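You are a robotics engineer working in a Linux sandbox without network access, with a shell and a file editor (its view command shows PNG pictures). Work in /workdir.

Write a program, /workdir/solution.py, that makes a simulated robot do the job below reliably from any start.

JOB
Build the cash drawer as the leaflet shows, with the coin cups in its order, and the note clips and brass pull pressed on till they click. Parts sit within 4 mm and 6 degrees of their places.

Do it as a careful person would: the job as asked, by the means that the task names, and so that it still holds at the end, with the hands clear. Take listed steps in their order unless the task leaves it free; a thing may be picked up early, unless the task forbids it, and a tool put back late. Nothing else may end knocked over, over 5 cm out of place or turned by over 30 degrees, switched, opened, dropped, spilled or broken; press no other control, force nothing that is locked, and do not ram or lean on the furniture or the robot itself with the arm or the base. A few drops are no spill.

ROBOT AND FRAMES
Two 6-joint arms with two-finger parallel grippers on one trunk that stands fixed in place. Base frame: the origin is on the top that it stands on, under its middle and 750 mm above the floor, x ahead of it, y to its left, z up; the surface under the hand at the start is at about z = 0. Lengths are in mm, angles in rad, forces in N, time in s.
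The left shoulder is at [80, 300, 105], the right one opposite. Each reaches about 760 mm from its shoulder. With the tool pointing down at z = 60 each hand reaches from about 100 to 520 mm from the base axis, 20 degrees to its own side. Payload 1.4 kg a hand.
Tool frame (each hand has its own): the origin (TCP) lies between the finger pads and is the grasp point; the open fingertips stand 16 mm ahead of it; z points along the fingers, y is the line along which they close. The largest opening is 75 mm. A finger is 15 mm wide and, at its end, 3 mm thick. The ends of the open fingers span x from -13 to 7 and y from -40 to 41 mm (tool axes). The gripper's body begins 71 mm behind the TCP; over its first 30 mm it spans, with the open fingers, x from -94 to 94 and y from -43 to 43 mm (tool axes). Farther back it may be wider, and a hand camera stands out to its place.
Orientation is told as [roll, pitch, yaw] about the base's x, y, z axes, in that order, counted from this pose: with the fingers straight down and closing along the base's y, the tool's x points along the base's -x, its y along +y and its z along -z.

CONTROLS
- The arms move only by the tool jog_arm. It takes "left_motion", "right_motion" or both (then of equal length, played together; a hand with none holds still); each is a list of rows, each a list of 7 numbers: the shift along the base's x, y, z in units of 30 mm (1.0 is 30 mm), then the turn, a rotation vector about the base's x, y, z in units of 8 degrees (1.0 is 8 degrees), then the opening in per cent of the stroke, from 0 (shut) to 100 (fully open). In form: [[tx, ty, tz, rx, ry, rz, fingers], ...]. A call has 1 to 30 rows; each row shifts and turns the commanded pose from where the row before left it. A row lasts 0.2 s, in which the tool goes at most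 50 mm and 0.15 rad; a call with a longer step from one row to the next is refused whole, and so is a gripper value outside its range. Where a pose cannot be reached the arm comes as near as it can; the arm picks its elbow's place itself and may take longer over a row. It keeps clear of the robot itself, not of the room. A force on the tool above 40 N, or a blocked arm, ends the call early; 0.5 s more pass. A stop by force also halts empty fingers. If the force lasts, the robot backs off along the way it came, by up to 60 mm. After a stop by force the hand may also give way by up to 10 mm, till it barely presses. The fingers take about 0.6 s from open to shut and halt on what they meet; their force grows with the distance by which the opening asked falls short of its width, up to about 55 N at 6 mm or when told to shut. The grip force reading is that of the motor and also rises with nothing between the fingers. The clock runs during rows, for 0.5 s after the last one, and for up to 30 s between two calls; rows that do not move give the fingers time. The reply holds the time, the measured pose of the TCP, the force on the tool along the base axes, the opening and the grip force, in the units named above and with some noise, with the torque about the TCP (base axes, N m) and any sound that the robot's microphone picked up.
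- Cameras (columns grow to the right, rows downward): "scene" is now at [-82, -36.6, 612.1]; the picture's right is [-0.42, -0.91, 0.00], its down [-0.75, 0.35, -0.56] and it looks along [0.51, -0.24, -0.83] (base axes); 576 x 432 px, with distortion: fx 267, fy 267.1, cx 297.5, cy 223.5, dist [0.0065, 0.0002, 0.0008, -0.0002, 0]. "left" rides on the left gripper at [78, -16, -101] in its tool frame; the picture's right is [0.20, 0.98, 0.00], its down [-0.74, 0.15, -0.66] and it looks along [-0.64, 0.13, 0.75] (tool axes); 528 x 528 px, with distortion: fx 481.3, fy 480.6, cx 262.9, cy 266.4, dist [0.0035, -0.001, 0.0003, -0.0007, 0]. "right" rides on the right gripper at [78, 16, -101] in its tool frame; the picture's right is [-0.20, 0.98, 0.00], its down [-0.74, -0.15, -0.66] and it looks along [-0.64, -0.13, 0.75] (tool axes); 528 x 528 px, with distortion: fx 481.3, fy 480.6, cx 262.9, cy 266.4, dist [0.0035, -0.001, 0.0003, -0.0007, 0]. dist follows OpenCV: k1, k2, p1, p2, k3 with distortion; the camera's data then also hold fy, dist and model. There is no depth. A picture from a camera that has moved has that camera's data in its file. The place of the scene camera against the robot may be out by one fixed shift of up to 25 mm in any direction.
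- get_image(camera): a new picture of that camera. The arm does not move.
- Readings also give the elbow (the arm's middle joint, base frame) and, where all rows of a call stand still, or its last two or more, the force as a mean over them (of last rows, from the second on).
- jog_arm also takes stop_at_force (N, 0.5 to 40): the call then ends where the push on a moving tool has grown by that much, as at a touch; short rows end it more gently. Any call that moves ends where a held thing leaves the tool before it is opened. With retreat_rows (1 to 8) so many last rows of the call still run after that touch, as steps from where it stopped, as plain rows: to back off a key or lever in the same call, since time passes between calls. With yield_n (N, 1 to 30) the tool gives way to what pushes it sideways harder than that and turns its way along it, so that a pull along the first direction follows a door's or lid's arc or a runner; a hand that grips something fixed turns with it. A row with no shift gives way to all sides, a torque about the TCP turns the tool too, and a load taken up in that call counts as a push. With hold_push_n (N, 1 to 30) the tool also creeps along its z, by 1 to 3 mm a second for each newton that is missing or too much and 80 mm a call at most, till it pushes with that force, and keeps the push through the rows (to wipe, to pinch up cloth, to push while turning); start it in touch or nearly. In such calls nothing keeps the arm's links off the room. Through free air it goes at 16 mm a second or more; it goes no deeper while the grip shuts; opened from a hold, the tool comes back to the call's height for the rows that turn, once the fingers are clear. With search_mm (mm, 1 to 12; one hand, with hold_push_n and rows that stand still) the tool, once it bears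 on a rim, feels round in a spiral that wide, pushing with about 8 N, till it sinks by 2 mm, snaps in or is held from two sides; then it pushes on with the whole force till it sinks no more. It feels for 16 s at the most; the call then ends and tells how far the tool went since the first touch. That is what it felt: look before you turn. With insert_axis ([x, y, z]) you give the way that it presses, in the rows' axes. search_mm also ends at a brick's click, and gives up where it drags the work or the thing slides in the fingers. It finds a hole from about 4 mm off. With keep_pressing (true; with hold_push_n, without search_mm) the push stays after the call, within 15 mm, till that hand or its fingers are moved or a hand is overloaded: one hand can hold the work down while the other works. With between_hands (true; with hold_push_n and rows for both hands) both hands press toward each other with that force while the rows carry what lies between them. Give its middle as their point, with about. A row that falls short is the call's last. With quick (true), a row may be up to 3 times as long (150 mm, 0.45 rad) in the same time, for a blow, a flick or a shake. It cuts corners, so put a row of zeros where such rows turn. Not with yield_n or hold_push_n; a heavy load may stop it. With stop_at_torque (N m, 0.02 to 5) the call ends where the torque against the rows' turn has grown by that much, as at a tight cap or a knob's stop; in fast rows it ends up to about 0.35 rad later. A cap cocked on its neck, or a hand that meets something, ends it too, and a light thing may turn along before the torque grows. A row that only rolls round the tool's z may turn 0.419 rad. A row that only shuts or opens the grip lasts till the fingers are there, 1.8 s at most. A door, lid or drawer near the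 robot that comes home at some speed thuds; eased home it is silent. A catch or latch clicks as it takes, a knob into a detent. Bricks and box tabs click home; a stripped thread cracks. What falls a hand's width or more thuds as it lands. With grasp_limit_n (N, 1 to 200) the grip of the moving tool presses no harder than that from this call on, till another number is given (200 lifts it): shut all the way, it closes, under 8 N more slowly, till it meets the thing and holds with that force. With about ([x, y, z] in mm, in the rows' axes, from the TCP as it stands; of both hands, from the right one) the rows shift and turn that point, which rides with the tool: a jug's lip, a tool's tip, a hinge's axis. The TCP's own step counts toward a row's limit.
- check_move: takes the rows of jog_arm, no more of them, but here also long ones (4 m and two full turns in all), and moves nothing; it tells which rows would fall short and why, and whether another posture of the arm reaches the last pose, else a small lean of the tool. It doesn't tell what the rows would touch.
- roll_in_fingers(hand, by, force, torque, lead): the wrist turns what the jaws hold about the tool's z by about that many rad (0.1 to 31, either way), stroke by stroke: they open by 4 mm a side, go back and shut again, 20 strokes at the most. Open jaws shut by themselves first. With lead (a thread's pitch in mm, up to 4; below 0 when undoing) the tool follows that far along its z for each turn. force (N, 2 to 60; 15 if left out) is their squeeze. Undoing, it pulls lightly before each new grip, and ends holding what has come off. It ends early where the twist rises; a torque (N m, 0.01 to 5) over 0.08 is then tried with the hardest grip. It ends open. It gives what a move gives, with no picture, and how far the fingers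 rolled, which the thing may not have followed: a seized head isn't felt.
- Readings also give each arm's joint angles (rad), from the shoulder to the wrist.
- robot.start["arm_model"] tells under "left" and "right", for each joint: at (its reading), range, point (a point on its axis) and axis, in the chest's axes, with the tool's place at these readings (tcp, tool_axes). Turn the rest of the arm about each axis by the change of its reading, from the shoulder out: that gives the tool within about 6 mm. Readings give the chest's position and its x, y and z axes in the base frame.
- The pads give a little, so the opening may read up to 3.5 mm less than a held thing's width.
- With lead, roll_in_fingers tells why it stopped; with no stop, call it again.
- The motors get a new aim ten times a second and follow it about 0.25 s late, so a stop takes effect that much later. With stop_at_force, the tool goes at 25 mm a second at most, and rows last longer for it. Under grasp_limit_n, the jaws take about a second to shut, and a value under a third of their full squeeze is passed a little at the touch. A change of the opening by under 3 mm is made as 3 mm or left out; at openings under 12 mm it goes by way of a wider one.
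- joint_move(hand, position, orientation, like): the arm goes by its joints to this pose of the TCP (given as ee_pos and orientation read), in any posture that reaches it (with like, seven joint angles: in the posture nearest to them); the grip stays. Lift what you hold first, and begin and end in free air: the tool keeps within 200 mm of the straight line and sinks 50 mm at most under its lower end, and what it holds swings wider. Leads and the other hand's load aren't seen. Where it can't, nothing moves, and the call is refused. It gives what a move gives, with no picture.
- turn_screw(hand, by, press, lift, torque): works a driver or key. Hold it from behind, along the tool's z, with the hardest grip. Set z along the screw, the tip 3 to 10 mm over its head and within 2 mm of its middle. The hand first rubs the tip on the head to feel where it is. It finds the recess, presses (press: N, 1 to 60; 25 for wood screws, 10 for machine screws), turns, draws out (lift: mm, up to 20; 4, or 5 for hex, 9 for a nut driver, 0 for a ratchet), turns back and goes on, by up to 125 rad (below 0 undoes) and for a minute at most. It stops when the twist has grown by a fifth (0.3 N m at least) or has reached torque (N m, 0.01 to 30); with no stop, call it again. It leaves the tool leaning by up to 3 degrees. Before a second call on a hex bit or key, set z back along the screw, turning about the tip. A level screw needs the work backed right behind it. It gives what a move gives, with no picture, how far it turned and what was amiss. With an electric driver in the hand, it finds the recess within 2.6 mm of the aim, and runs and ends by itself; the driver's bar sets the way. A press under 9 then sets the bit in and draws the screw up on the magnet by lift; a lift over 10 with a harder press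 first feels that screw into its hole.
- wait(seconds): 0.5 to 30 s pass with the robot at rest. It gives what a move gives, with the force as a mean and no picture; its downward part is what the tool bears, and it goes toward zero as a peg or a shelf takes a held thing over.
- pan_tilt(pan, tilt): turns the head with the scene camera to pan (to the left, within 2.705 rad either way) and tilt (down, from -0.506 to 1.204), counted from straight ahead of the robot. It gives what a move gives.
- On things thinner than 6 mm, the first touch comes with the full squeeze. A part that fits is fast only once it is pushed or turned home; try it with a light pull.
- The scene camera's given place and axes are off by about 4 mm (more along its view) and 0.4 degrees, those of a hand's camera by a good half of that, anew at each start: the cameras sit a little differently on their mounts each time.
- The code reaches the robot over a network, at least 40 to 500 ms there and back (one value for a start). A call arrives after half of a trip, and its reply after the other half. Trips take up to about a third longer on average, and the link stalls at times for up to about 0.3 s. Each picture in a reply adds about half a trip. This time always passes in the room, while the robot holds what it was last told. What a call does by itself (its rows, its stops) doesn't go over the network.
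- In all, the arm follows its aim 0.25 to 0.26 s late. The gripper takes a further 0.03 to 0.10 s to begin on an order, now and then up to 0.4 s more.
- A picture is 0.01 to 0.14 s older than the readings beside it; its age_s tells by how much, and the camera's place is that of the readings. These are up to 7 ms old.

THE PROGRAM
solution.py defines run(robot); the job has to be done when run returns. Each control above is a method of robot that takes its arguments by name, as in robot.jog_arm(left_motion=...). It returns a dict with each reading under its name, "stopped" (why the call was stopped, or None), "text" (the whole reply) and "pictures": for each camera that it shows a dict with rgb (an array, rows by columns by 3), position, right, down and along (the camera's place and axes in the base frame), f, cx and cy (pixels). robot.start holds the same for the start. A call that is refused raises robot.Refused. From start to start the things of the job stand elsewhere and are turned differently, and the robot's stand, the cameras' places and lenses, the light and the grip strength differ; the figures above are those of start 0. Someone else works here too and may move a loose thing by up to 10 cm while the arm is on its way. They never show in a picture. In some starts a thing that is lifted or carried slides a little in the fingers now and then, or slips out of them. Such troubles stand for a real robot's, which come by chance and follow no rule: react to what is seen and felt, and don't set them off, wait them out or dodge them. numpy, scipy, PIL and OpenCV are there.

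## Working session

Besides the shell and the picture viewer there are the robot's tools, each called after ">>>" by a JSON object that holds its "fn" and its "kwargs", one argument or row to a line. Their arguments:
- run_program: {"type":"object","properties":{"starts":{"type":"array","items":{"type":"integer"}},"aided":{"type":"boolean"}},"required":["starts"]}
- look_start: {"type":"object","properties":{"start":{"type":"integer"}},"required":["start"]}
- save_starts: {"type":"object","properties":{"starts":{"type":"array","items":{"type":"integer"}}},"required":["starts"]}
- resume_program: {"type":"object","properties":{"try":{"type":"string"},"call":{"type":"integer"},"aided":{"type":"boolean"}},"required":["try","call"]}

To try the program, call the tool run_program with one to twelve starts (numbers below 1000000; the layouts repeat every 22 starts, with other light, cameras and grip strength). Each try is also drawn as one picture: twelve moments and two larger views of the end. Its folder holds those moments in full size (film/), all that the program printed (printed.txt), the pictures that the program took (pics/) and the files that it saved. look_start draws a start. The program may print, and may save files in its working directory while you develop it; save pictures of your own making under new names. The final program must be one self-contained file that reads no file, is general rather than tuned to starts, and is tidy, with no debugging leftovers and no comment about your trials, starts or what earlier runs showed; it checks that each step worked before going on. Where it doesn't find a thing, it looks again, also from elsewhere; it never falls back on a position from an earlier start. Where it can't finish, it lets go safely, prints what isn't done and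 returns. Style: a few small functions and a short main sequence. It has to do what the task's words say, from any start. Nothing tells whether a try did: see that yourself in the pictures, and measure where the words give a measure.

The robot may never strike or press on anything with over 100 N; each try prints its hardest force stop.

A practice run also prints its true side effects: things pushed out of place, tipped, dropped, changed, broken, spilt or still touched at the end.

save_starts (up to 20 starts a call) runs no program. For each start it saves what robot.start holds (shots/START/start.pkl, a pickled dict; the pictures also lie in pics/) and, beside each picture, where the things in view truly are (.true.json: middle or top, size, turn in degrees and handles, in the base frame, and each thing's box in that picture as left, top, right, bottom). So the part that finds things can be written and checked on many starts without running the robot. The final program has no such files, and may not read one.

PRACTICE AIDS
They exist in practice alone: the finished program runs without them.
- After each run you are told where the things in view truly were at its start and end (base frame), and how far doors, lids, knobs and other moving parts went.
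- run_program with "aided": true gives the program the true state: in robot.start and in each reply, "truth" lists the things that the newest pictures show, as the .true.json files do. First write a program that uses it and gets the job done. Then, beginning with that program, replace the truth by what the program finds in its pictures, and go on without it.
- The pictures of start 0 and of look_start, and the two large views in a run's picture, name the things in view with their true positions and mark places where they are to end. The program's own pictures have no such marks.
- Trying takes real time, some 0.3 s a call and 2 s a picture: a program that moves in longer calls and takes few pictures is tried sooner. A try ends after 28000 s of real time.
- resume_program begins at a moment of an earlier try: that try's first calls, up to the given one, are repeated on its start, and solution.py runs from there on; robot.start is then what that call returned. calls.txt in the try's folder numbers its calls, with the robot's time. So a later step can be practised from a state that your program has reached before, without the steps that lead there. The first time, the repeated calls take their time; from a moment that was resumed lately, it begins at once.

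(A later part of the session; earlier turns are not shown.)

```bash
cd /workdir; cat src/e_world.py src/f_finding.py
```

```text
# ---------------------------------------------------------------- the workplace

CUP_COLOURS = 'red', 'green', 'blue', 'yellow', 'black', 'white'
CUP_ROW = 113.5, 70.5, 21.5, -21.5, -70.5, -113.5
PARKED = np.array([-1.75, 0.0, 1.55, 1.1, 1.57])


def self_gap(gap):
    """What a gap between a hand and the robot's body is worth: the robot may refuse the last 17 mm."""
    return np.maximum(gap - 17, gap / 4)


class Body(Node):
    """A thing on the table. `known`: it has a place; `sure`: that place can guide a camera."""

    def __init__(self, kalman, name, kind, colour, goal):
        super().__init__(kalman)
        self.name, self.kind, self.shape, self.colour, self.goal = name, kind, kind.shape, colour, goal
        self.known = self.sure = self.clicked = self.fitted = False
        self.failed, self.patience = [], 26

    @property
    def middle(self):
        return apply(self.pose, [self.shape.middle])[0]

    def lay(self, T, sigma, parent=None):
        """Puts the body at a pose in the world, with doubts along the world's axes."""
        upright = inv(T) @ pose(*apply(T, [self.shape.middle])[0])
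        self.known, self.sure = True, False
        return self.put(inv(parent.pose) @ T if parent else T, spread(sigma, upright), parent)


class World:
    """The robot, the things and what is known of them."""

    def __init__(self, robot):
        self.robot, self.kalman, self.random = robot, Filter(), np.random.default_rng(0)
        self.arms = left, right = [Arm(robot, side, self.kalman) for side in ('left', 'right')]
        left.other, right.other = right, left
        mast = Node(self.kalman).put(np.eye(4), spread([12, 12, 12, 0, 0, 0]))
        self.head = Node(self.kalman).put(np.eye(4), spread([3, 3, 5, 0.3, 0.3, 0.3]), mast)
        self.bodies, self.planned, self.overview, self.table_colours = [], [], None, {}
        self.jig, self.case, self.leaflet = self.add('jig', JIG), self.add('case', CASE), self.add('leaflet', LEAFLET)
        self.rack, self.holder = self.add('rack', RACK), self.add('clip holder', HOLDER)
        self.boards = [self.add('back board', BACK, goal=pose(93, 0, 34)), self.add('cross rail', RAIL, goal=pose(-42.5, 0, 25)),
                       *(self.add('divider', DIVIDER, goal=pose(-6.5, y, 31)) for y in (46, -46)),
                       self.add('oak front', FRONT, goal=pose(-112.7, 0, 41))]
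        self.cups = [self.add(f'{name} cup', CUP, name, pose(-74.5, y, 8)) for name, y in zip(CUP_COLOURS, CUP_ROW)]
        self.clips = [self.add('note clip', CLIP, 'black', pose(93, y, 60)) for y in (0, 92, -92)]
        self.pull = self.add('brass pull', PULL, 'brass', pose(-112.7, 0, 71))
        self.parts = self.boards + self.cups + self.clips + [self.pull]

    def add(self, name, kind, colour='wood', goal=None):
        self.bodies.append(Body(self.kalman, name, kind, colour, goal))
        return self.bodies[-1]

    def things(self, *but):
        """All that stands in the room besides the arms, as (node, shape) pairs."""
        around = [(self.jig, BENCHES)] * self.jig.known + self.planned
        return [(body, body.shape) for body in self.bodies if body.known and body not in but] + around + [(ORIGIN, STAND)]

    # ---- seeing

    def snap(self, arm=None):
        """A picture from a hand or from the head, with the robot masked out."""
        name = arm.side if arm else 'scene'
        picture = self.robot.get_image(camera=name)['pictures'][name]
        if arm:
            robot = [(arm, finger_shape(round(arm.width), 1.5))] + arm.other.solids()
        else:
            self.head.base = picture_pose(picture)
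            robot = self.arms[0].solids() + self.arms[1].solids()
        robot.append((ORIGIN, STAND))
        view = View(picture, arm.camera if arm else self.head, [(body, body.shape) for body in self.bodies] + robot)
        for node, shape in robot:
            view.paint(view.open, shape, node.pose, 0)
        view.open = cv2.erode(view.open, np.ones((7, 7)), borderValue=0)
        for holder in self.arms:
            if holder.load:
                load = view.paint(np.zeros_like(view.open), holder.load.shape, holder.load.pose, 1)
                view.open[4:-4, 4:-4] |= cv2.dilate(load, np.ones((15, 15)))[4:-4, 4:-4]
        return view

    def orient(self, view, *but):
        """Corrects the camera by the things whose places are sure; true if the picture bore that out."""
        marks = [body for body in self.bodies if body.sure and body not in but and not isinstance(body.parent, Arm)]
        share, weight = overall(fit(view, marks))
        return weight > 20 and share >= 0.4

    # ---- keeping clear

    def room(self, arm, q, opening=None, but=()):
        """The least gap between the room and the arm with its load, for each set of joint angles.

        If the other arm is among the things left out, it is taken to be parked.
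        """
        groups = [finger_shape(round(min(75, arm.width if opening is None else opening))).skin(7), HAND.skin(16)]
        if arm.load and arm.load not in but:
            groups.append(apply(arm.load.local, arm.load.shape.skin(9)))
        points = apply(arm.forward(q), np.vstack(groups))
        shoulder, elbow, *_ = joints = arm.links(q).swapaxes(0, 1)
        upper = (elbow - shoulder)[:, None]
        along = np.clip(((points - shoulder[:, None]) * upper).sum(-1) / (upper ** 2).sum(-1), -0.4, 1)
        gaps = np.minimum(points[..., 2], self_gap(norm(points - shoulder[:, None] - along[..., None] * upper) - 52)).min(1)
        bones = np.concatenate([np.linspace(a, b, 6, axis=1) for a, b in zip(joints[1:], joints[2:])], axis=1)
        for node, shape in self.things(arm.load, *but) + ([(ORIGIN, arm.other.column)] if arm.other in but else arm.other.solids()):
            T, far = inv(node.pose), 47.0 if node is ORIGIN else 30.0
            near = norm(points.mean(1) - apply(node.pose, [shape.middle])) < shape.radius + 330
            gap = shape.gap(apply(T, bones), far + 45).min(1) - 45
            gap[near] = np.minimum(gap[near], shape.gap(apply(T, points[near]), far).min(1))
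            gaps = np.minimum(gaps, self_gap(gap) if node is ORIGIN else gap)
        return gaps

    def is_clear(self, arm, way):
        """Whether a way keeps its distance from everything, as far as its ends allow."""
        counts = np.ceil(norm(np.diff(way, axis=0)) / 0.06).astype(int)
        path = np.vstack([way[:1]] + [np.linspace(a, b, n + 1)[1:] for a, b, n in zip(way, way[1:], counts)])
        gone = np.r_[0, np.cumsum(norm(np.diff(path, axis=0)))]
        ends = self.room(arm, path[[0, -1]])
        due = np.minimum(ends - 2, ends * 0.6 - 1)[:, None] + np.maximum(0, np.array([gone, gone[-1] - gone]) - 0.5) * 25
        due = np.minimum(18, due.min(0))
        return all((self.room(arm, path[k::3]) >= due[k::3]).all() for k in range(min(3, len(path))))

    def ways(self, arm, goal):
        """Ways to joint angles that pass over all loose things, from the straightest to ever wider ones."""
        ends = np.array([arm.q, goal])
        tools = arm.forward(ends)
        lowest = apply(tools, np.r_[[[0, 0, 16]], apply(arm.load.local, arm.load.shape.corners) if arm.load else np.zeros((0, 3))])
        least = tools[:, 2, 3] + np.maximum(0, 76 - lowest[..., 2].min(1)) * (norm(tools[0, :2, 3] - tools[1, :2, 3]) > 25)
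        raised = np.tile(tools, (6, 1, 1, 1))
        raised[..., 2, 3] = np.maximum(least, least.max() + np.array([[-1000], [0], [25], [55], [90], [130]]))
        raised = arm.solve(raised, ends, lever=30)[0]
        for up, over in raised if arm.load in self.boards else []:
            arc = np.linspace(up, over, 7)
            line = arm.forward(arc)
            line[:, :3, 3] = np.linspace(line[0, :3, 3], line[-1, :3, 3], len(line))
            yield np.vstack([arm.q, arm.solve(line, arc, lever=30)[0], goal])
        for up, over in raised:
            yield np.array([arm.q, up, over, goal])
        for k in range(150):
            up, over = raised[self.random.integers(len(raised))]
            via = (up + over) / 2 + self.random.normal(size=6) * [0.5, 0.7, 0.7, 0.7, 0.3, 0.8] * (0.3 + k / 100)
            yield np.array([arm.q, up, np.clip(via, *(arm.limits + [0.05, -0.05]).T), over, goal])

    def travel(self, arm, goal, alone=True):
        """Moves an arm to joint angles without touching anything, after the other arm has made way."""
        if alone and not arm.other.load:
            self.park(arm.other)
        for way in self.ways(arm, goal):
            if self.is_clear(arm, way):
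                return arm.follow(way[1:], 36 if arm.load else 44, free=True)
        raise Trouble(f'no free way for the {arm.side} arm')

    def is_parked(self, arm):
        return norm(arm.q[:3] - PARKED[:3]) < 0.2

    def park(self, *arms):
        for arm in arms or self.arms:
            if not self.is_parked(arm):
                q = np.r_[PARKED, np.clip(arm.q[5], -1.5, 1.5)]
                self.travel(arm, q, alone=False)
                arm.anchor(q)

    def look_from_above(self, pan=0.0):
        """Takes the arms out of the way and a picture with the head."""
        self.park()
        self.robot.pan_tilt(pan=pan, tilt=0.95)
        self.overview = self.snap()
        if self.jig.sure:
            self.orient(self.overview)
        return self.overview

    def viewpoints(self, arm, point, distance, but, room):
        """Joint angles from which a hand's camera sees a point, and what it costs to go there."""
        sight = np.array([78 - 0.48 * distance, 0, 0.88 * distance - 101])
        tools = np.array([pose(*point, yaw=yaw) @ pose(roll=roll, pitch=pitch) @ TOOL_DOWN @ pose(*-sight)
                          for yaw in range(0, 360, 20) for pitch in (-30, -15, 0, 15) for roll in (-20, 0, 20)])
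        q, miss = arm.solve(tools)
        q, tools = q[miss < 6], tools[miss < 6]
        if not len(q):
            return q, np.zeros(0)
        lines = np.linspace(apply(tools, [arm.mount[:3, 3]])[:, 0], point, 20, axis=1)[:, :-1]
        seen = np.min([shape.gap(apply(inv(node.pose), lines)).min(1) for node, shape in self.things(*but)], 0)
        good = (self.room(arm, q, 75, but=[arm.other]) > room) & (tools[:, 2, 3] > 92)
        return q[good], (norm((q - arm.q) * [1, 1, 1, 1, 1, 0.5]) + np.maximum(0, 15 - seen) / 6)[good]

    def look(self, arms, point, distance=210, but=(), avoid=(), room=18):
        """Takes a picture of a point with the hand that comes to it best, away from viewpoints to avoid."""
        options = []
        for arm in arms:
            for factor in 1, 1.25, 1.6:
                q, cost = self.viewpoints(arm, point, distance * factor, but, room)
                eyes = apply(arm.forward(q), [arm.mount[:3, 3]])[:, 0]
                cost += sum(np.maximum(0, 6 - norm(eyes - eye) / 25) for eye in avoid) + 4 * (factor - 1)
                options += [(c, arm, angles) for c, angles in zip(cost + self.is_parked(arm), q)]
        if not options:
            raise Trouble('no hand can see the place')
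        _, arm, q = min(options, key=lambda option: option[0])
        self.travel(arm, q)
        if arm.grip < 100:
            arm.open(75)
        return self.snap(arm)


# ---------------------------------------------------------------- finding things

# Brightness, red against blue and purple against green, beside the table's: mean and scatter.
COLOURS = {'table': ([-0.1, 0, 0], [0.3, 0.05, 0.03]), 'wood': ([-0.45, 0.22, -0.02], [0.45, 0.16, 0.06]),
           'white': ([-0.17, -0.2, 0.01], [0.25, 0.06, 0.04]), 'black': ([-1.1, -0.21, 0.04], [0.42, 0.1, 0.04]),
           'red': ([-0.95, 0.65, 0.5], [0.35, 0.2, 0.17]), 'yellow': ([-0.65, 0.88, -0.46], [0.3, 0.2, 0.09]),
           'green': ([-0.9, -0.3, -0.53], [0.35, 0.14, 0.18]), 'blue': ([-0.85, -0.9, 0.07], [0.35, 0.27, 0.07]),
           'brass': ([-0.4, 0.62, -0.27], [0.4, 0.25, 0.07]), 'pale': ([0.15, -0.11, 0], [0.2, 0.04, 0.03])}
ALIKE = {'white': ['black', 'pale'], 'black': ['white'], 'yellow': ['brass'], 'brass': ['yellow', 'red']}


def on_table(world, points, margin=0):
    """Whether points are over this job's part of the table."""
    x, y, _ = np.moveaxis(apply(inv(world.jig.pose), points), -1, 0)
    back = np.select([y > 400 - margin, y > 60 - margin, y > margin - 120], [70, 155, 230], 175)
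    return (x > margin - 400) & (x < back - margin) & (np.abs(y) < 560 - margin)


def colour_shares(world, view):
    """For each colour, how likely each pixel is to be of it."""
    if 'shares' not in view.maps:
        bare = view.open.copy()
        for node, shape in world.things():
            view.paint(bare, shape, node.pose, 0)
        pixels = np.argwhere(bare[::4, ::4])[:, ::-1] * 4
        u, v = pixels[on_table(world, view.on_level(pixels, 0), 15)].T
        if len(u) > 600:
            world.table_colours[view.camera] = np.median(view.colour[v, u], 0)
        colour = cv2.GaussianBlur(view.colour, (0, 0), 0.7) - world.table_colours.get(view.camera, np.median(view.colour, (0, 1)))
        odds = np.array([(1 + (((colour - mean) / scatter) ** 2).sum(-1) / 4) ** -4 / np.prod(scatter)
                         for mean, scatter in np.array(list(COLOURS.values()), np.float32)])
        view.maps['shares'] = dict(zip(COLOURS, odds / odds.sum(0)))
    return view.maps['shares']


def likeness(world, view, part):
    """For each pixel, from -1 to 1, how much it looks like the part and not like something known."""
    shares, others = colour_shares(world, view), np.zeros_like(view.open)
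    for node, shape in world.things(part):
        if part.colour == 'white' or node in world.parts and node.colour != 'wood':
            view.paint(others, shape, node.pose, 1)
    like = 2 * shares[part.colour] + sum(shares[name] for name in ALIKE.get(part.colour, ())) - 1
    return np.where(cv2.dilate(others, np.ones((5, 5))), like * (like < 0) / 4, like) * view.open


def blobs(world, view, part, point, scatter):
    """The middles of patches of the part's colour and size, on or over the table; the clearest and nearest to a point first."""
    size = np.median(np.ptp(part.kind.lumps[0], axis=0)) * view.focal[0] / norm(point - view.camera.pose[:3, 3])
    like = np.maximum(likeness(world, view, part), 0)
    patch = cv2.GaussianBlur(like, (0, 0), size / 3) - cv2.GaussianBlur(like, (0, 0), size)
    pixels = np.argwhere((patch > 0.04) & (patch == cv2.dilate(patch, np.ones((int(size) + 3,) * 2))))[:, ::-1]
    pixels = pixels[on_table(world, view.on_level(pixels, 10)) | on_table(world, view.on_level(pixels, 60), 15)]
    away = norm(view.on_level(pixels, point[2]) - point)
    return pixels[np.argsort(-patch[pixels[:, 1], pixels[:, 0]] / (1 + (away / scatter) ** 2))]


def overlap(view, like, part, T, reach):
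    """The best score of the part's silhouette, in square mm, and the pose that has it, within a reach in mm of a pose."""
    middle = apply(T, [part.shape.middle])
    scale = view.focal[0] / norm(middle[0] - view.camera.pose[:3, 3])
< truncated lines 267-327 >
...lour_found(world, view, part, T)
    return np.sum(found) > 0.3 * len(found)


def floor_under(world, point):
    """What a thing at a point would rest on, as a pose: the case's bottom, the rack's or the table."""
    for body, top in (world.case, 8), (world.rack, 6):
        if body.shape.gap(apply(inv(body.pose), [[*point[:2], 3]]))[0] < 0:
            return pose(z=top)
    return pose()


def lay_flat(world, part):
    """If the part is all but at rest on its floor, takes it to be so."""
    to_floor = inv(floor_under(world, part.middle))
    for rest in part.kind.rests:
        T = to_floor @ part.pose @ inv(rest)
        if abs(T[2, 3]) < 5 and T[2, 2] > 0.996:
            for k, sigma in (2, 0.3), (3, 0.004), (4, 0.004):
                T = to_floor @ part.pose @ inv(rest)
                world.kalman.observe((adjoint(rest) @ part.jacobian())[k], [-T[2, 3], -T[2, 1], T[2, 0]][k - 2], sigma)
            return


def clash(world, part, T):
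    """A penalty for a pose at which the part would reach into the table or into other things."""
    points, others = apply(pose(z=3) @ T, part.kind.painted.skin(6)), [body for body in world.bodies if body.sure and body is not part]
    inside = sum((body.shape.gap(apply(inv(body.pose), points)) < -1.5).sum() for body in others)
    return min(inside, 20) + 3 * max(0, -4 - apply(T, part.shape.corners)[:, 2].min())


def is_taken(world, part, T):
    """Whether another part of the same kind is known to have this pose."""
    return any(other.sure and other.kind is part.kind and apart(part, T, other.pose) < 15 for other in world.parts if other is not part)


def weigh_poses(world, view, part, point, earlier):
    """Trials of the ways in which a part might lie near a point, the best first."""
    like, pixels = likeness(world, view, part), blobs(world, view, part, point, 80)[:2]
    rests = [floor_under(world, point) @ rest for rest in part.kind.rests] + part.kind.propped
    found = [guesses(view, like, part, rest, pixels) for rest in rests]
    least = 0.5 * max([score for options in found for score, _ in options], default=0)
    poses = list(earlier)
    for options in found:
        poses += distinct(part, [T for score, T in options if score > least], 9, 4)
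    tilt = min(6, 400 / part.shape.radius)
    trials = [try_pose(view, part, T, [4, 4, 6, tilt, tilt, 6]) for T in poses]
    best = distinct(part, [trial.pose for trial in sorted(trials, key=lambda trial: -trial.score)], 9, 3)
    trials += [try_pose(view, part, T @ turn, [3, 3, 3, tilt, tilt, 3]) for T in best for turn in (pose(), pose(yaw=180))]
    for trial in trials:
        trial.score += overlap(view, like, part, trial.pose, 0)[0] / 0.9 / part.shape.radius
        trial.score += 6 * (trial.pose[2, 2] > 0.98) - clash(world, part, trial.pose)
    return sorted((trial for trial in trials if not is_taken(world, part, trial.pose)), key=lambda trial: -trial.score)


def sees(world, view, part):
    """Corrects the camera, then the part's pose; true if the part is where it was thought to be."""
    world.orient(view, part)
    for slack in 1, 2, 0:
        share, weight = fit(view, [part], 0.5)[part]
        if share >= 0.5 and weight > 8:
            return True
        part.doubt(spread(slack * np.array([3, 3, 2, 1, 1, 2]), pose(*part.shape.middle)))
    return False


def look_at(world, part, point, eyes):
    """A picture of the part's surroundings from a new side."""
    view = world.look(world.arms, point, 190 + part.shape.radius * 0.8, [part], eyes)
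    eyes.append(view.camera.pose[:3, 3])
    return view


def confirm(world, part):
    """Whether the part still lies where it is thought to, and the same way round."""
    eyes = []
    for _ in range(2):
        before, view = part.middle, look_at(world, part, part.middle, eyes)
        if sees(world, view, part) and looks_right(world, view, part, part.pose) and norm(part.middle - before) < 15:
            same, turned = (try_pose(view, part, part.pose @ pose(yaw=yaw), [2, 2, 1, 1, 1, 1]) for yaw in (0, 180))
            if same.share > (0.62 if part.colour == 'wood' else 0.45):
                return turned.score < same.score * 1.1 and not is_taken(world, part, part.pose)
    return False


def examine(world, part, point, earlier):
    """Looks near a point from several sides, till one way for the part to lie there clearly leads."""
    eyes, votes, misses = [], [], 0
    while len(votes) < 5 and misses < 2:
        view = look_at(world, part, point, eyes)
        world.orient(view, part)
        trials = likely_poses(world, view, part, point, earlier)
        if not trials:
            misses += 1
            continue
        best = trials[0]
        rival = max([trial.score for trial in trials if apart(part, trial.pose, best.pose) > 10], default=0)
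        votes.append((best.pose, min(best.score - rival + 3, 25)))
        lead = sum(margin if apart(part, T, best.pose) < 12 else -margin / 2 for T, margin in votes)
        if lead > (20 if part.kind is CUP else 26) - 5 * max(0, len(votes) - 2):
            part.lay(best.start, best.doubt)
            fit(view, [part], 0)
            lay_flat(world, part)
            return True
        point, earlier = apply(best.pose, [part.shape.middle])[0], distinct(part, [trial.pose for trial in trials], 10, 3)
    return False


def likely_poses(world, view, part, point, earlier=()):
    """As weigh_poses, but nothing unless the best of them is convincing."""
    trials = [trial for trial in weigh_poses(world, view, part, point, earlier) if trial.share > 0.52 and trial.weight > 12]
    return trials if trials and looks_right(world, view, part, trials[0].pose) else []


def frozen(world, view):
    """Two copies of a view that stay valid when its camera moves on: the whole, and one without the edges of known things."""
    view = copy.copy(view)
    view.camera = SimpleNamespace(pose=view.camera.pose, kalman=world.kalman, jacobian=lambda: 0)
    view.scene = [(body, body.shape) for body in world.bodies]
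    known, stray = view.outline([body for body in world.bodies if body.known]), copy.copy(view)
    lines = np.rint(np.stack([known.pixels - known.along, known.pixels + known.along], 1)).astype(np.int32)
    stray.open, stray.maps = cv2.polylines(view.open.copy(), list(lines), False, 0, 2), {}
    return view, stray


def fallen_poses(views, board, point, roll):
    """The poses of a board, near a point and a roll about its length, that best lay its long edges on those of some pictures."""
    size = np.ptp(board.shape.corners, axis=0)
    half, lengthwise = np.sort(size)[[2, 0, 1]] / 2, pose(yaw=90 * (size[0] < size[1]))
    x, y = (board.pose @ lengthwise)[:2, 0]
    points, runs, _ = Shape([box(*np.outer(half, [-1, 1]).ravel())]).edge_pieces(30)

    def poses(samples):
        turns = Rotation.from_euler('xyz', [roll, 0, np.degrees(np.arctan2(y, x))] + samples[:, 3:] * [10, 11, 25], degrees=True)
        heights = np.abs(samples[:, 2]) * 28 + np.abs(turns.as_matrix()[:, 2]) @ half - 3
        return from_twist(np.c_[point[:2] + samples[:, :2] * 50, heights, turns.as_rotvec()])

    def score(samples, blur):
        T, total = poses(samples), -samples ** 2 @ [0.1, 0.1, 0.1, 0.5, 0.1, 0.1]
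        for view in views:
            eye = (inv(poses(np.zeros((1, 6)))[0]) @ view.camera.pose)[:3, 3]
            shows = (np.isclose(np.abs(points), half) & (points * (eye - points) > 0)).any(1) & (norm(runs) > 10)
            outline = Outline(points=points[shows], runs=runs[shows], weight=np.ones(shows.sum()))
            total += view.edge_score(outline, inv(view.camera.pose) @ T, blur)
        return total
    best = poses(anneal(score, 6, (10, 10, 10, 6, 6, 4, 4, 2, 2), 150000, 300)[None])[0]
    return [best @ pose(roll=over, yaw=around) @ inv(lengthwise) for over in (0, 180) for around in (0, 180)]


def try_board(world, views, board, T):
    """What would come of fitting a board to several pictures. It is unlikely to have turned end for end."""
    kalman, half = world.kalman, np.ptp(board.shape.corners, axis=0) / 2
    saved, ahead = (kalman.x.copy(), kalman.cov.copy(), board.base, board.parent), board.pose[:3, half.argmax()]
    for _ in range(2):
        board.put(T, spread(np.r_[4, 4, 4, 250 / np.sqrt(half @ half - half ** 2)]))
        share, weight = overall({view: fit(view, [board], 0)[board] for view in views})
        T = board.pose
    score = (share - 0.5) * weight - clash(world, board, T) + 3 * len(views) * (T[:3, half.argmax()] @ ahead)
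    trial = SimpleNamespace(pose=T, cov=kalman.cov[board.slots, board.slots], share=share, weight=weight, score=score)
    kalman.x, kalman.cov, board.base, board.parent = saved
    return trial


def examine_board(world, board, point, poses):
    """As examine, for a board, which may have come down across other things and is known by its edges alone."""
    eyes, views = [], []
    while len(views) < 6:
        view = look_at(world, board, point, eyes)
        world.orient(view, board)
        views.append(frozen(world, view))
        if len(views) < 2:
            continue
        whole, stray = zip(*views)
        poses = poses + [T for roll in range(0, 180, 30) for T in fallen_poses(stray, board, point, roll)]
        best, *others = sorted((try_board(world, whole, board, T) for T in distinct(board, poses, 4, 30)), key=lambda trial: -trial.score)
        rival = max(trial.score for trial in others if apart(board, trial.pose, best.pose) > 8)
        if len(views) > 2 and best.weight > 100 and best.share > 0.8 - 0.02 * len(views) and best.score - rival > 24 - 4 * len(views):
            board.put(best.pose, best.cov * 4)
            lay_flat(world, board)
            return True
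        poses = [best.pose]
        if best.score > 8 * len(views):
            point = best.pose[:3, 3]
        elif len(views) > 3:
            break
    return False


def leads(world, part, last):
    """Points at which a part might be: where it was last, what the head sees, then what the hands see all over the table."""
    centre = np.array([220, 0, 15])
    for T in last:
        centre = np.minimum(apply(T, [part.shape.middle])[0], [np.inf, np.inf, 45])
        yield centre
    grid = np.array([[x, y, 15] for x in (330, 170, 450, 30) for y in range(-640, 561, 160)])
    grid = sorted(grid[on_table(world, grid)], key=lambda point: norm(point - centre))
    if part in world.boards:
        yield from grid[:8]
        return
    view = world.look_from_above()
    yield from view.on_level(blobs(world, view, part, centre, 300)[:3], 15)
    for point in grid:
        try:
            view = world.look(world.arms, point, 300)
        except Trouble:
            continue
        world.orient(view)
        for trial in likely_poses(world, view, part, point)[:1]:
            yield apply(trial.pose, [part.shape.middle])[0]


def find(world, part):
    """Searches the table for a part."""
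    last = [part.pose] * (part.known or part in world.boards)
    part.known = False
    for point in leads(world, part, last):
        with suppress(Trouble):
            if (examine_board if part in world.boards else examine)(world, part, point, last):
                part.known = part.sure = True
                part.failed *= any(apart(part, T, part.pose) < 10 for T in last)
                return
    raise Lost('it is nowhere to be seen')


def locate(world, part):
    """Makes sure of a part's place. After failed grasps it is not enough that it seems to be where it was."""
    part.sure = False
    part.sure = part.known and len(part.failed) < (1 if part in world.boards else 2) and confirm(world, part)
    if not part.sure:
        find(world, part)


def has_moved(world, view, part):
    """Whether the place of a part is in view but lacks its colour."""
    found = [] if part.colour == 'wood' else colour_found(world, view, part, part.pose)
    return len(found) > 12 and np.mean(found) < 0.15


def spot_fixed(world, body, anchors, doubt, riders=()):
    """Finds a big fixed thing with the head, trying from each of some poses."""
    for pan in 0, -0.45, 0.45:
        view = world.look_from_above(pan)
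        best = max((try_pose(view, body, T, doubt, riders) for T in anchors), key=lambda trial: trial.score)
        if best.share > 0.5 and best.weight > 40:
            body.lay(best.pose, doubt)
            return fit(view, [body, *riders], 0)
    raise Trouble(f'the {body.name} is not to be seen')


def find_station(world):
    """Finds the jig with the case, and beside it the rack, the holder and the leaflet."""
    world.case.put(pose(), spread([0.3, 0.3, 0.01, 0, 0, 0.05]), world.jig)
    world.rack.put(pose(21, -345), spread([3, 3, 0.01, 0, 0, 0.5]), world.jig)
    world.holder.put(pose(127, 315), spread([3, 3, 0.01, 0, 0, 0.5]), world.jig)
    for part, seat in zip(world.boards, (pose(28, 0, 32), pose(-14, 0, 23), *(pose(x, 0, 29, yaw=-90) for x in (-52, -90)), pose(80, 0, 41))):
        part.put(seat, spread([2, 2, 0.3, 1, 1, 0.5]), world.rack)
    for part, seat in zip(world.clips + [world.pull], (pose(0, 0, 50), pose(0, 50, 50), pose(0, -50, 50), pose(-50, -107, 30))):
        part.put(seat, spread([1, 1, 1.5, 1, 1, 2]), world.holder)
    riders = [world.case, world.rack, world.holder, *world.boards]
    support = spot_fixed(world, world.jig, [pose(330, y) for y in range(-320, 161, 60)], [40, 40, 0.01, 0, 0, 3], riders)
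    for body in [world.jig, *riders, *world.clips, world.pull]:
        body.known, body.sure = True, body in (world.jig, *riders[:3]) or support.get(body, [0])[0] > 0.6
    spot_fixed(world, world.leaflet, [world.jig.pose @ pose(185, y) for y in range(-340, -130, 40)], [15, 20, 0.01, 0, 0, 5])


def read_leaflet(world):
    """Gives each cup its place in the leaflet's view from above, and puts the outer ones first in line."""
    eyes, colours = [], [cup.colour for cup in world.cups]
    for _ in range(5):
        view = look_at(world, world.leaflet, apply(world.leaflet.pose @ LEAFLET_FACE, [[-20, -99, 45]])[0], eyes)
        world.leaflet.doubt(spread([3, 3, 1, 1, 1, 1]))
        if not sees(world, view, world.leaflet):
            continue
        shares, readings = colour_shares(world, view), []
        for dy, dz in itertools.product(range(-6, 7, 2), repeat=2):
            patches = [box(0, 0, -3, 3, -4, 4) + [0, -99 + 0.288 * y + dy, 27 + dz] for y in CUP_ROW]
            pixels = view.project(apply(world.leaflet.pose @ LEAFLET_FACE, patches))
            match = np.array([view.lookup(shares[colour] * view.open, pixels).mean(1) for colour in colours]).T
            order = linear_sum_assignment(-match)[1]
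            readings.append((np.sqrt(match[range(6), order]).mean(), list(order)))
        clearness, order = max(readings)
        if clearness > 0.7:
            for k, y in zip(order, CUP_ROW):
                world.cups[k].goal = pose(-74.5, y, 8)
            return world.cups.sort(key=lambda cup: -abs(cup.goal[1, 3]))
    raise Trouble('the leaflet cannot be read')
```

```bash
cd /workdir; sed -n 60,128p src/f_finding.py; cat src/i_main.py
```

```text
    """The best score of the part's silhouette, in square mm, and the pose that has it, within a reach in mm of a pose."""
    middle = apply(T, [part.shape.middle])
    scale = view.focal[0] / norm(middle[0] - view.camera.pose[:3, 3])
    inside = view.paint(np.zeros_like(view.open), part.kind.painted, T, 1)
    u, v, width, height = cv2.boundingRect(inside)
    if not width:
        return 0, T
    slide, rim, step = int(reach * scale), int(4 * scale) + 2, 1 + (scale > 1.2)
    inside = np.pad(inside[v:v + height, u:u + width], rim)
    around = cv2.dilate(inside, np.ones((2 * rim + 1,) * 2)) - inside
    window = cv2.getRectSubPix(np.pad(like, 1), np.add(inside.shape[::-1], 2 * slide), (u + width / 2 + 0.5, v + height / 2 + 0.5))
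    window, inside, around = (image[::step, ::step].astype(np.float32) for image in (window, inside, around))
    scores = cv2.matchTemplate(window, inside, cv2.TM_CCORR) - cv2.matchTemplate(np.maximum(window, 0), around, cv2.TM_CCORR) / 2
    _, best, _, corner = cv2.minMaxLoc(scores)
    moved = view.on_level(view.project(middle) + np.multiply(corner, step) - slide, middle[0, 2])
    return best * (step / scale) ** 2, pose(*(moved - middle)[0]) @ T


def guesses(view, like, part, rest, pixels):
    """Scores and poses, the best first, in which the part would cover patches of its colour."""
    found, reach = [], part.shape.radius / 3
    for pixel, yaw, lump in itertools.product(pixels, np.arange(0, 360, max(5, 480 / part.shape.radius)), part.kind.lumps):
        anchor = apply(pose(yaw=yaw) @ rest, [(lump.min(0) + lump.max(0)) / 2])
        T = pose(*(view.on_level(pixel[None], anchor[0, 2]) - anchor)[0], yaw=yaw) @ rest
        found.append(overlap(view, like, part, T, reach))
    return sorted((guess for guess in found if guess[0] > 40), key=lambda guess: -guess[0])


def apart(part, T, other):
    return norm(apply(T - other, part.shape.corners)).mean()


def distinct(part, poses, least, count):
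    """The first few poses that are at least so far apart."""
    kept = []
    for T in poses:
        if len(kept) < count and all(apart(part, T, other) > least for other in kept):
            kept.append(T)
    return kept


def try_pose(view, body, T, doubt, riders=()):
    """What would come of laying a body at a pose and fitting it, with what rides on it, to a picture."""
    kalman = body.kalman
    saved = kalman.x.copy(), kalman.cov.copy(), body.base, body.parent, body.known
    body.lay(T, doubt)
    share, weight = overall(fit(view, [body, *riders], 0))
    trial = SimpleNamespace(start=T, doubt=doubt, pose=body.pose, share=share, weight=weight, score=(share - 0.35) * weight)
    kalman.x, kalman.cov, body.base, body.parent, body.known = saved
    return trial


def colour_found(world, view, part, T):
    """How likely each pixel is to be of the part's colour, where it should show if it has a pose."""
    inside = view.paint(np.zeros_like(view.open), part.kind.painted, T, 1)
    pixels = np.argwhere((inside * view.open)[::2, ::2])[:, ::-1] * 2
    placed = [(part.kind.painted, T)] + [(shape, node.pose) for node, shape in world.things(part)]
    u, v = pixels[view.cast([(shape, inv(view.camera.pose) @ T) for shape, T in placed], pixels)[2] == 0].T
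    return colour_shares(world, view)[part.colour][v, u]


def looks_right(world, view, part, T):
    """Whether the part has its colour where it should show. Wood is too like the table to tell."""
    found = [1] if part.colour == 'wood' else colour_found(world, view, part, T)
    return np.sum(found) > 0.3 * len(found)


def floor_under(world, point):
    """What a thing at a point would rest on, as a pose: the case's bottom, the rack's or the table."""


# ---------------------------------------------------------------- the job

def calibrate(world, arm):
    """Learns an arm's errors from pictures of the fixed things, taken from several sides."""
    marks = [(world.case, [x, y, 30]) for x in (70, -70) for y in (130, -130)]
    marks += [(world.rack, [0, 60, 30]), (world.rack, [-30, -60, 30]), (world.holder, [-30, -50, 30])]
    points = sorted((apply(body.pose, [point])[0] for body, point in marks), key=lambda point: norm(point - arm.points[0] - [220, 0, 0]))
    eyes, good, bad = [], 0, 0
    for point in points[:3] * 6:
        try:
            view = world.look([arm], point, 260 if good else 310, world.bodies, eyes, 18 if good > 1 else 29)
        except Trouble:
            continue
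        eyes.append(arm.camera.pose[:3, 3])
        good, bad = (good + 1, 0) if world.orient(view) else (good, bad + 1)
        if good == 5:
            return
        if bad == 2:
            arm.forget()
            good = bad = 0
    raise Trouble(f'the {arm.side} arm could not be calibrated')


def get_ready(world):
    """Finds the station, calibrates the arms and finds every part."""
    for arm in world.arms:
        arm.line(pose(-60, 0, 110) @ arm.pose, 30, free=True)
    find_station(world)
    for arm in world.arms[::-1]:
        calibrate(world, arm)
    for part in world.boards + [world.pull] + world.clips[::-1]:
        with suppress(Trouble):
            part.sure = confirm(world, part)
    for part in world.parts:
        if not part.sure:
            with suppress(Trouble):
                find(world, part)


def keep_track(world):
    """Looks over the table, and finds again whatever someone has moved."""
    view = world.look_from_above()
    for part in [part for part in world.parts if part.known and has_moved(world, view, part)]:
        part.fitted = False
        locate(world, part)


def carry(world, part, aside=False):
    """Takes a part one leg further: into the drawer, or to a spot on the table."""
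    if not part.sure:
        locate(world, part)
    part.sure = False
    leg = next_leg(world, part, aside)
    pick(world, part, leg)
    for wanted in leg.passes:
        pass_over(world, part.parent, wanted)
    if leg.place is None:
        fit_in(world, part.parent)
    else:
        set_down(world, part.parent, leg.place)


def advance(world, part):
    """Does the next thing that the part needs."""
    if not part.sure:
        locate(world, part)
    elif not is_seated(world, part) or part.kind.clicks and not part.clicked:
        keep_track(world)
        others = in_the_way(world, part) or hemming_in(world, part)
        carry(world, others[0] if others else part, aside=bool(others))
    else:
        part.put(part.goal, spread([1, 1.5, 0.2, 0.2, 0.2, 1.5] if part.kind is CUP else [0.4, 0.6, 0.2, 0.1, 0.1, 0.1]), world.case)
        part.fitted = True


def install(world, parts):
    """Fits parts one after the other, and starts over with one whenever something goes wrong."""
    while not all(part.fitted for part in parts):
        if parts is world.clips and all(clip.sure for clip in parts):
            share_out_holes(world)
        part = next(part for part in parts if not part.fitted)
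        part.patience -= 1
        if part.patience < 0:
            raise Trouble(f'the {part.name} cannot be fitted')
        try:
            advance(world, part)
        except Exception as trouble:
            print(f'{part.name}: {trouble}')
            part.patience -= 8 * isinstance(trouble, Lost)
            recover(world, part)


def run(robot):
    world = World(robot)
    try:
        get_ready(world)
        install(world, world.boards)
        read_leaflet(world)
        for parts in world.cups, world.clips, [world.pull]:
            install(world, parts)
        keep_track(world)
        install(world, world.parts)
    except Trouble as trouble:
        print('Stopped:', trouble)
    with suppress(Trouble):
        world.park()
    missing = [part.name for part in world.parts if not part.fitted]
    print('Not fitted: ' + ', '.join(missing) if missing else 'The cash drawer is built.')
```

```bash
cd /workdir; cat src/g_planning.py
```

```text
# ---------------------------------------------------------------- planning

PLAY_ROOM = 12
RELAY_COST, PASSING_COST = 5, 6
SKEWS = [pose(z=10) @ pose(roll=roll, yaw=yaw) @ pose(z=-10) for roll in (0, 9, -9) for yaw in (0, 12, -12)]


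def tool_costs(world, part, T, options, lift=28, margin=0.02):
    """What each of some grasps costs each arm with the part at a pose; infinite if out of reach or blocked."""
    tools, widths = T @ np.array([grasp.pose for grasp in options]), np.array([grasp.width for grasp in options])
    slant, costs = np.degrees(np.arccos(np.clip(-tools[:, 2, 2], -1, 1))), np.full((2, len(options)), np.inf)
    for row, arm in zip(costs, world.arms):
        k = np.nonzero((slant < 62) & (norm(tools[:, :3, 3] - arm.points[1]) < 700))[0]
        if not len(k):
            continue
        q, miss = arm.solve(tools[k], margin=margin)
        others, misses = arm.solve(np.array([pose(z=lift) @ tools[k], tools[k] @ pose(z=-28)]), q, margin=margin)
        miss, gaps = np.maximum(miss, misses.max(0)), np.full(len(k), 6.0)
        for width, angles in itertools.product(set(widths[k]), (q, *others)):
            left = np.nonzero((miss < 8) & (widths[k] == width) & (gaps > 0.5))[0]
            if len(left):
                gaps[left] = np.minimum(gaps[left], world.room(arm, angles[left], width + PLAY_ROOM, [part, arm.other]))
        stretch = np.maximum(0, 1.15 - others[0, :, 2]) / 0.22
        cramp = np.maximum(0, 1 - np.abs(np.array([q, *others])[..., None] - arm.limits).min((0, 2, 3)) / 0.12)
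        row[k] = np.where((gaps > 0.5) & (miss < 8), miss + (6 - gaps) * 0.8 + stretch ** 2 + 1.5 * cramp ** 2, np.inf)
    return costs + (slant / 25) ** 2 / 2 + [grasp.cost / 2 for grasp in options]


def spot_costs(world, part, place, options):
    """As tool_costs for a spot on the table, which should not be close to the robot's own body."""
    feet = np.array([[0, 0]] + [arm.points[0, :2] for arm in world.arms])
    return tool_costs(world, part, place, options) + max(0, 200 - norm(feet - place[:2, 3]).min()) / 25


def picking_costs(world, part):
    """The costs of taking the part from where it lies, and for each grasp the skew with which to come at it."""
    options = part.kind.grasps
    costs = [tool_costs(world, part, part.pose, options)]
    if costs[0].min() > 3 and part not in world.boards:
        costs += [2.5 + tool_costs(world, part, part.pose, [skewed(grasp, skew) for grasp in options]) for skew in SKEWS[1:]]
    costs = np.array(costs)
    for arm, failed in part.failed:
        costs[:, world.arms.index(arm)] += [4 / (1 + np.abs(grasp.pose - failed.pose)[:3, :3].sum()) for grasp in options]
    return costs.min(0), costs.argmin(0)


def skewed(grasp, skew):
    return SimpleNamespace(**{**vars(grasp), 'pose': grasp.pose @ skew})


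def fitting_costs(world, part, goal):
    costs = tool_costs(world, part, world.case.pose @ goal, part.kind.grasps, part.kind.entry + 12, 0.03)
    return np.where(['fit' in grasp.uses for grasp in part.kind.grasps], costs, np.inf)


@lru_cache(maxsize=None)
def passing_costs(kind):
    """What it costs to pass a part from each grasp to each other one; infinite where the hands would touch."""
    costs = np.full((len(kind.grasps),) * 2, np.inf)
    givers = [grasp for grasp in kind.grasps if 'fit' not in grasp.uses]
    for taker in (grasp for grasp in kind.grasps if 'take' in grasp.uses):
        hand = np.r_[finger_shape(round(taker.width + PLAY_ROOM)).skin(7), HAND.skin(24)]
        for width, group in itertools.groupby(givers, lambda grasp: grasp.width):
            numbers, poses = zip(*((grasp.number, grasp.pose) for grasp in group))
            points = apply(inv(np.array(poses)) @ taker.pose, hand)
            gaps = np.minimum(finger_shape(round(min(75, width + PLAY_ROOM))).gap(points), HAND.gap(points)).min(1)
            costs[numbers, taker.number] = np.where(gaps > 6, PASSING_COST + (30 - gaps) / 6, np.inf)
    return costs


@lru_cache(maxsize=None)
def change_costs(kind):
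    """What it costs to get from each grasp of each arm to each other: by keeping it, or by passing the part over, or over and back."""
    passing = passing_costs(kind)
    keeping = np.where(np.eye(len(passing)), 0, np.inf)
    for grasp in kind.grasps:
        if 'take' in grasp.uses:
            keeping = np.minimum(keeping, passing[:, [grasp.number]] + passing[grasp.number])
    return np.block([[keeping, passing], [passing, keeping]])


@lru_cache(maxsize=None)
def holding_out(arm):
    """Many postures in which an arm holds its hand out between the two arms, not upward."""
    random, found = np.random.default_rng(0), []
    for _ in range(20):
        q = random.uniform(*(arm.limits + [0.15, -0.15]).T, (20000, 6))
        T = arm.forward(q, raw=True)
        found.append(q[(np.abs(T[:, :3, 3] - [280, 0, 240]) < [130, 170, 90]).all(1) & (T[:, 2, 2] < 0)])
    return np.vstack(found)


def meeting(world, giver, given, grasp, count=None):
    """Joint angles at which an arm holds out a part so that the other gets it in a grasp; None if there are none."""
    taker, q = giver.other, holding_out(giver)[:count]
    T = giver.forward(q) @ inv(given) @ grasp.pose
    q, T = q[T[:, 2, 2] < 0], T[T[:, 2, 2] < 0]
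    if not len(q):
        return None
    taken, miss = taker.solve(np.array([T, T @ pose(z=-60)]), margin=0.12)
    ends = [np.linspace(*arm.links(angles).swapaxes(0, 1)[[1, 3]], 6, axis=1) for arm, angles in ((giver, q), (taker, taken[0]))]
    good = (miss.max(0) < 2) & (norm(ends[0][:, None] - ends[1][:, :, None]).min((1, 2)) > 150)
    costs = np.where(good, norm((np.array([q, taken[0]]) - giver.usual) * [0.5, 1, 1, 0.7, 1.5, 0.3]).sum(0), np.inf)
    for k in np.argsort(costs)[:min(20, good.sum())]:
        if min(world.room(giver, q[[k]], but=[taker]).min(), world.room(taker, taken[:, k], but=[giver]).min()) > 25:
            return q[k]


def free_places(world, part, count):
    """Poses on the table that is seen to be bare, the roomier ones first."""
    view, cell = world.overview, 5
    grid = np.stack(np.mgrid[0:520:cell, -700:700:cell, 5:6], -1)[:, :, 0].astype(float)
    shares = colour_shares(world, view)
    bare = view.lookup((shares['table'] + shares['wood'] + shares['pale']) * view.open, view.project(grid)) > 0.5
    for node, shape in world.things(part) + [(world.case, DRAWER)]:
        bare &= shape.gap(apply(inv(node.pose), grid)) > 3
    room = cv2.distanceTransform(np.pad(bare & on_table(world, grid), 1).astype(np.uint8), cv2.DIST_L2, 3) * cell
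    spots = grid[bare][world.random.integers(bare.sum(), size=3000)] * [1, 1, 0]
    rests = np.array(part.kind.rests)[world.random.integers(-2, len(part.kind.rests), size=len(spots)).clip(0)]
    places = from_twist(np.c_[spots, np.zeros((len(spots), 2)), world.random.uniform(-np.pi, np.pi, len(spots))]) @ rests
    rows, columns, _ = np.moveaxis(((apply(places, part.shape.skin(18)) - grid[0, 0]) / cell + 1.5).astype(int), -1, 0)
    gaps = room[rows.clip(0, len(room) - 1), columns.clip(0, room.shape[1] - 1)].min(1)
    order = np.argsort(world.random.uniform(0, 25, len(gaps)) - np.minimum(gaps, 45))
    return places[order[gaps[order] > 14]][:count]


def relays(world, part, start, end, aside):
    """The part's place (None) and, where needed or if it is to be put `aside`, spots on the table that lead there.

    With each come the costs of getting home from it in each grasp of each arm.
    """
    change, least = change_costs(part.kind), start.min() + end.min()
    held = (start[:, None] + change).min(0)
    places, costs, taken, onward = [None], [end], [np.full(end.size, np.inf)], np.array([np.inf if aside else 0])
    spots = free_places(world, part, 240) if (held + end + onward).min() > least + RELAY_COST else []
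    for first in range(0, len(spots), 20):
        for place in spots[first:first + 20]:
            places.append(place)
            costs.append(spot_costs(world, part, place, part.kind.grasps).ravel())
            taken.append((costs[-1][:, None] + change).min(0))
        legs = np.array([(row + costs).min(1) for row in taken]) + RELAY_COST * (1 + 2 * part.kind.topples)
        rest = np.r_[0, legs[1:, 0]]
        for _ in range(3):
            rest = np.minimum(rest, (legs + rest).min(1))
        onward = np.r_[onward[0], rest[1:]]
        if ((held + costs).min(1) + onward).min() < least + RELAY_COST + 3 + first / 12:
            break
    return places, costs + onward[:, None]


def handovers(world, arm, first, last, kind, wanted):
    """For each passing on the way from one grasp to another, what each grasp of the taker is worth; None if the hands cannot meet.

    `wanted` holds the costs of ending in each grasp with this arm and with the other.
    """
    passing = passing_costs(kind)
    if last >= len(passing):
        steps, costs = [first, last - len(passing)], [wanted[1]]
    elif last != first:
        steps, costs = [first, (passing[first] + passing[:, last]).argmin(), last], [(passing + wanted[0]).min(1), wanted[0]]
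        costs[0][steps[1]] = 0
    else:
        return []
    pairs = zip((arm, arm.other), steps, steps[1:])
    return costs if all(meeting(world, giver, kind.grasps[k].pose, kind.grasps[n], 400) is not None for giver, k, n in pairs) else None


def next_leg(world, part, aside=False):
    """The first leg of the cheapest way home: arm, grasp, handovers and the place to go to."""
    start, skews = picking_costs(world, part)
    end = fitting_costs(world, part, part.goal)
    if start.min() + end.min() == np.inf:
        raise Trouble('no grasp gets at it' if start.min() == np.inf else 'its place is out of reach')
    places, costs = relays(world, part, start.ravel(), end.ravel(), aside)
    ways, count = start.reshape(-1, 1) + change_costs(part.kind), len(part.kind.grasps)
    while True:
        totals = (ways.min(0) + costs).min(1)
        if totals.min() == np.inf:
            raise Trouble('no grasp takes it to its place')
        wanted = costs[totals.argmin()]
        first, last = np.unravel_index((ways + wanted).argmin(), ways.shape)
        side, k = divmod(first, count)
        passes = handovers(world, world.arms[side], k, (last - side * count) % (2 * count), part.kind, np.roll(wanted.reshape(2, -1), side, 0))
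        if passes is not None:
            return SimpleNamespace(arm=world.arms[side], grasp=part.kind.grasps[k], skew=SKEWS[skews[side, k]],
                                   passes=passes, place=places[totals.argmin()])
        ways[first, last] = np.inf


def share_out_holes(world):
    """Gives each free hole to the clip that suits it, and puts the clips in order: the middle hole has least room."""
    clips = [clip for clip in world.clips if not clip.fitted]
    holes, costs = [clip.goal for clip in clips], []
    for clip in clips:
        held = (picking_costs(world, clip)[0].reshape(-1, 1) + change_costs(CLIP)).min(0)
        for hole in holes:
            end, there = fitting_costs(world, clip, hole).ravel(), apart(clip, clip.pose, world.case.pose @ hole) < 8
            costs.append(-99 if there else min((held + end).min(), held.min() + end.min() + RELAY_COST + 3, 99))
    for clip, k in zip(clips, linear_sum_assignment(np.reshape(costs, (len(clips), -1)))[1]):
        clip.goal = holes[k]
    world.clips.sort(key=lambda clip: abs(clip.goal[1, 3] - 1))


def loose_parts(world, *but):
    return [part for part in world.parts if part.known and part.parent in (None, world.rack) and not part.fitted and part not in but]


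def in_the_way(world, part):
    """Loose parts that stand where the part is to go, or that it would hem in there."""
    found, goal = [], world.case.pose @ part.goal
    for other in loose_parts(world, part):
        gap = part.shape.gap(apply(inv(goal) @ other.pose, other.shape.skin(9)), 60.0).min()
        if gap < 8:
            found.append(other)
        elif gap < 60 and part in world.boards:
            now = picking_costs(world, other)[0].min()
            world.planned = [(SimpleNamespace(pose=goal), part.shape)]
            found += [other] * int(picking_costs(world, other)[0].min() > now + 3)
            world.planned = []
    return found


def cost_without(world, part, others):
    """What it would cost to pick the part up if some other parts were not there."""
    for other in others:
        other.known = False
    cost = picking_costs(world, part)[0].min()
    for other in others:
        other.known = True
    return min(cost, 99)


def can_make_way(world, part):
    with suppress(Trouble):
        return cost_without(world, part, []) < 9 and next_leg(world, part, aside=True)


def hemming_in(world, part):
    """If the part is hard to get at, the loose parts around it whose going would help, the most helpful first."""
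    gaps = {other: part.shape.gap(apply(inv(part.pose) @ other.pose, other.shape.skin(9)), 80.0).min() for other in loose_parts(world, part)}
    now = cost_without(world, part, [])
    near = [other for other in sorted(gaps, key=gaps.get) if now > 9 and gaps[other] < 80 and can_make_way(world, other)]
    if cost_without(world, part, near) > now - 8:
        return []
    return sorted(near, key=lambda other: cost_without(world, part, [other]))
```

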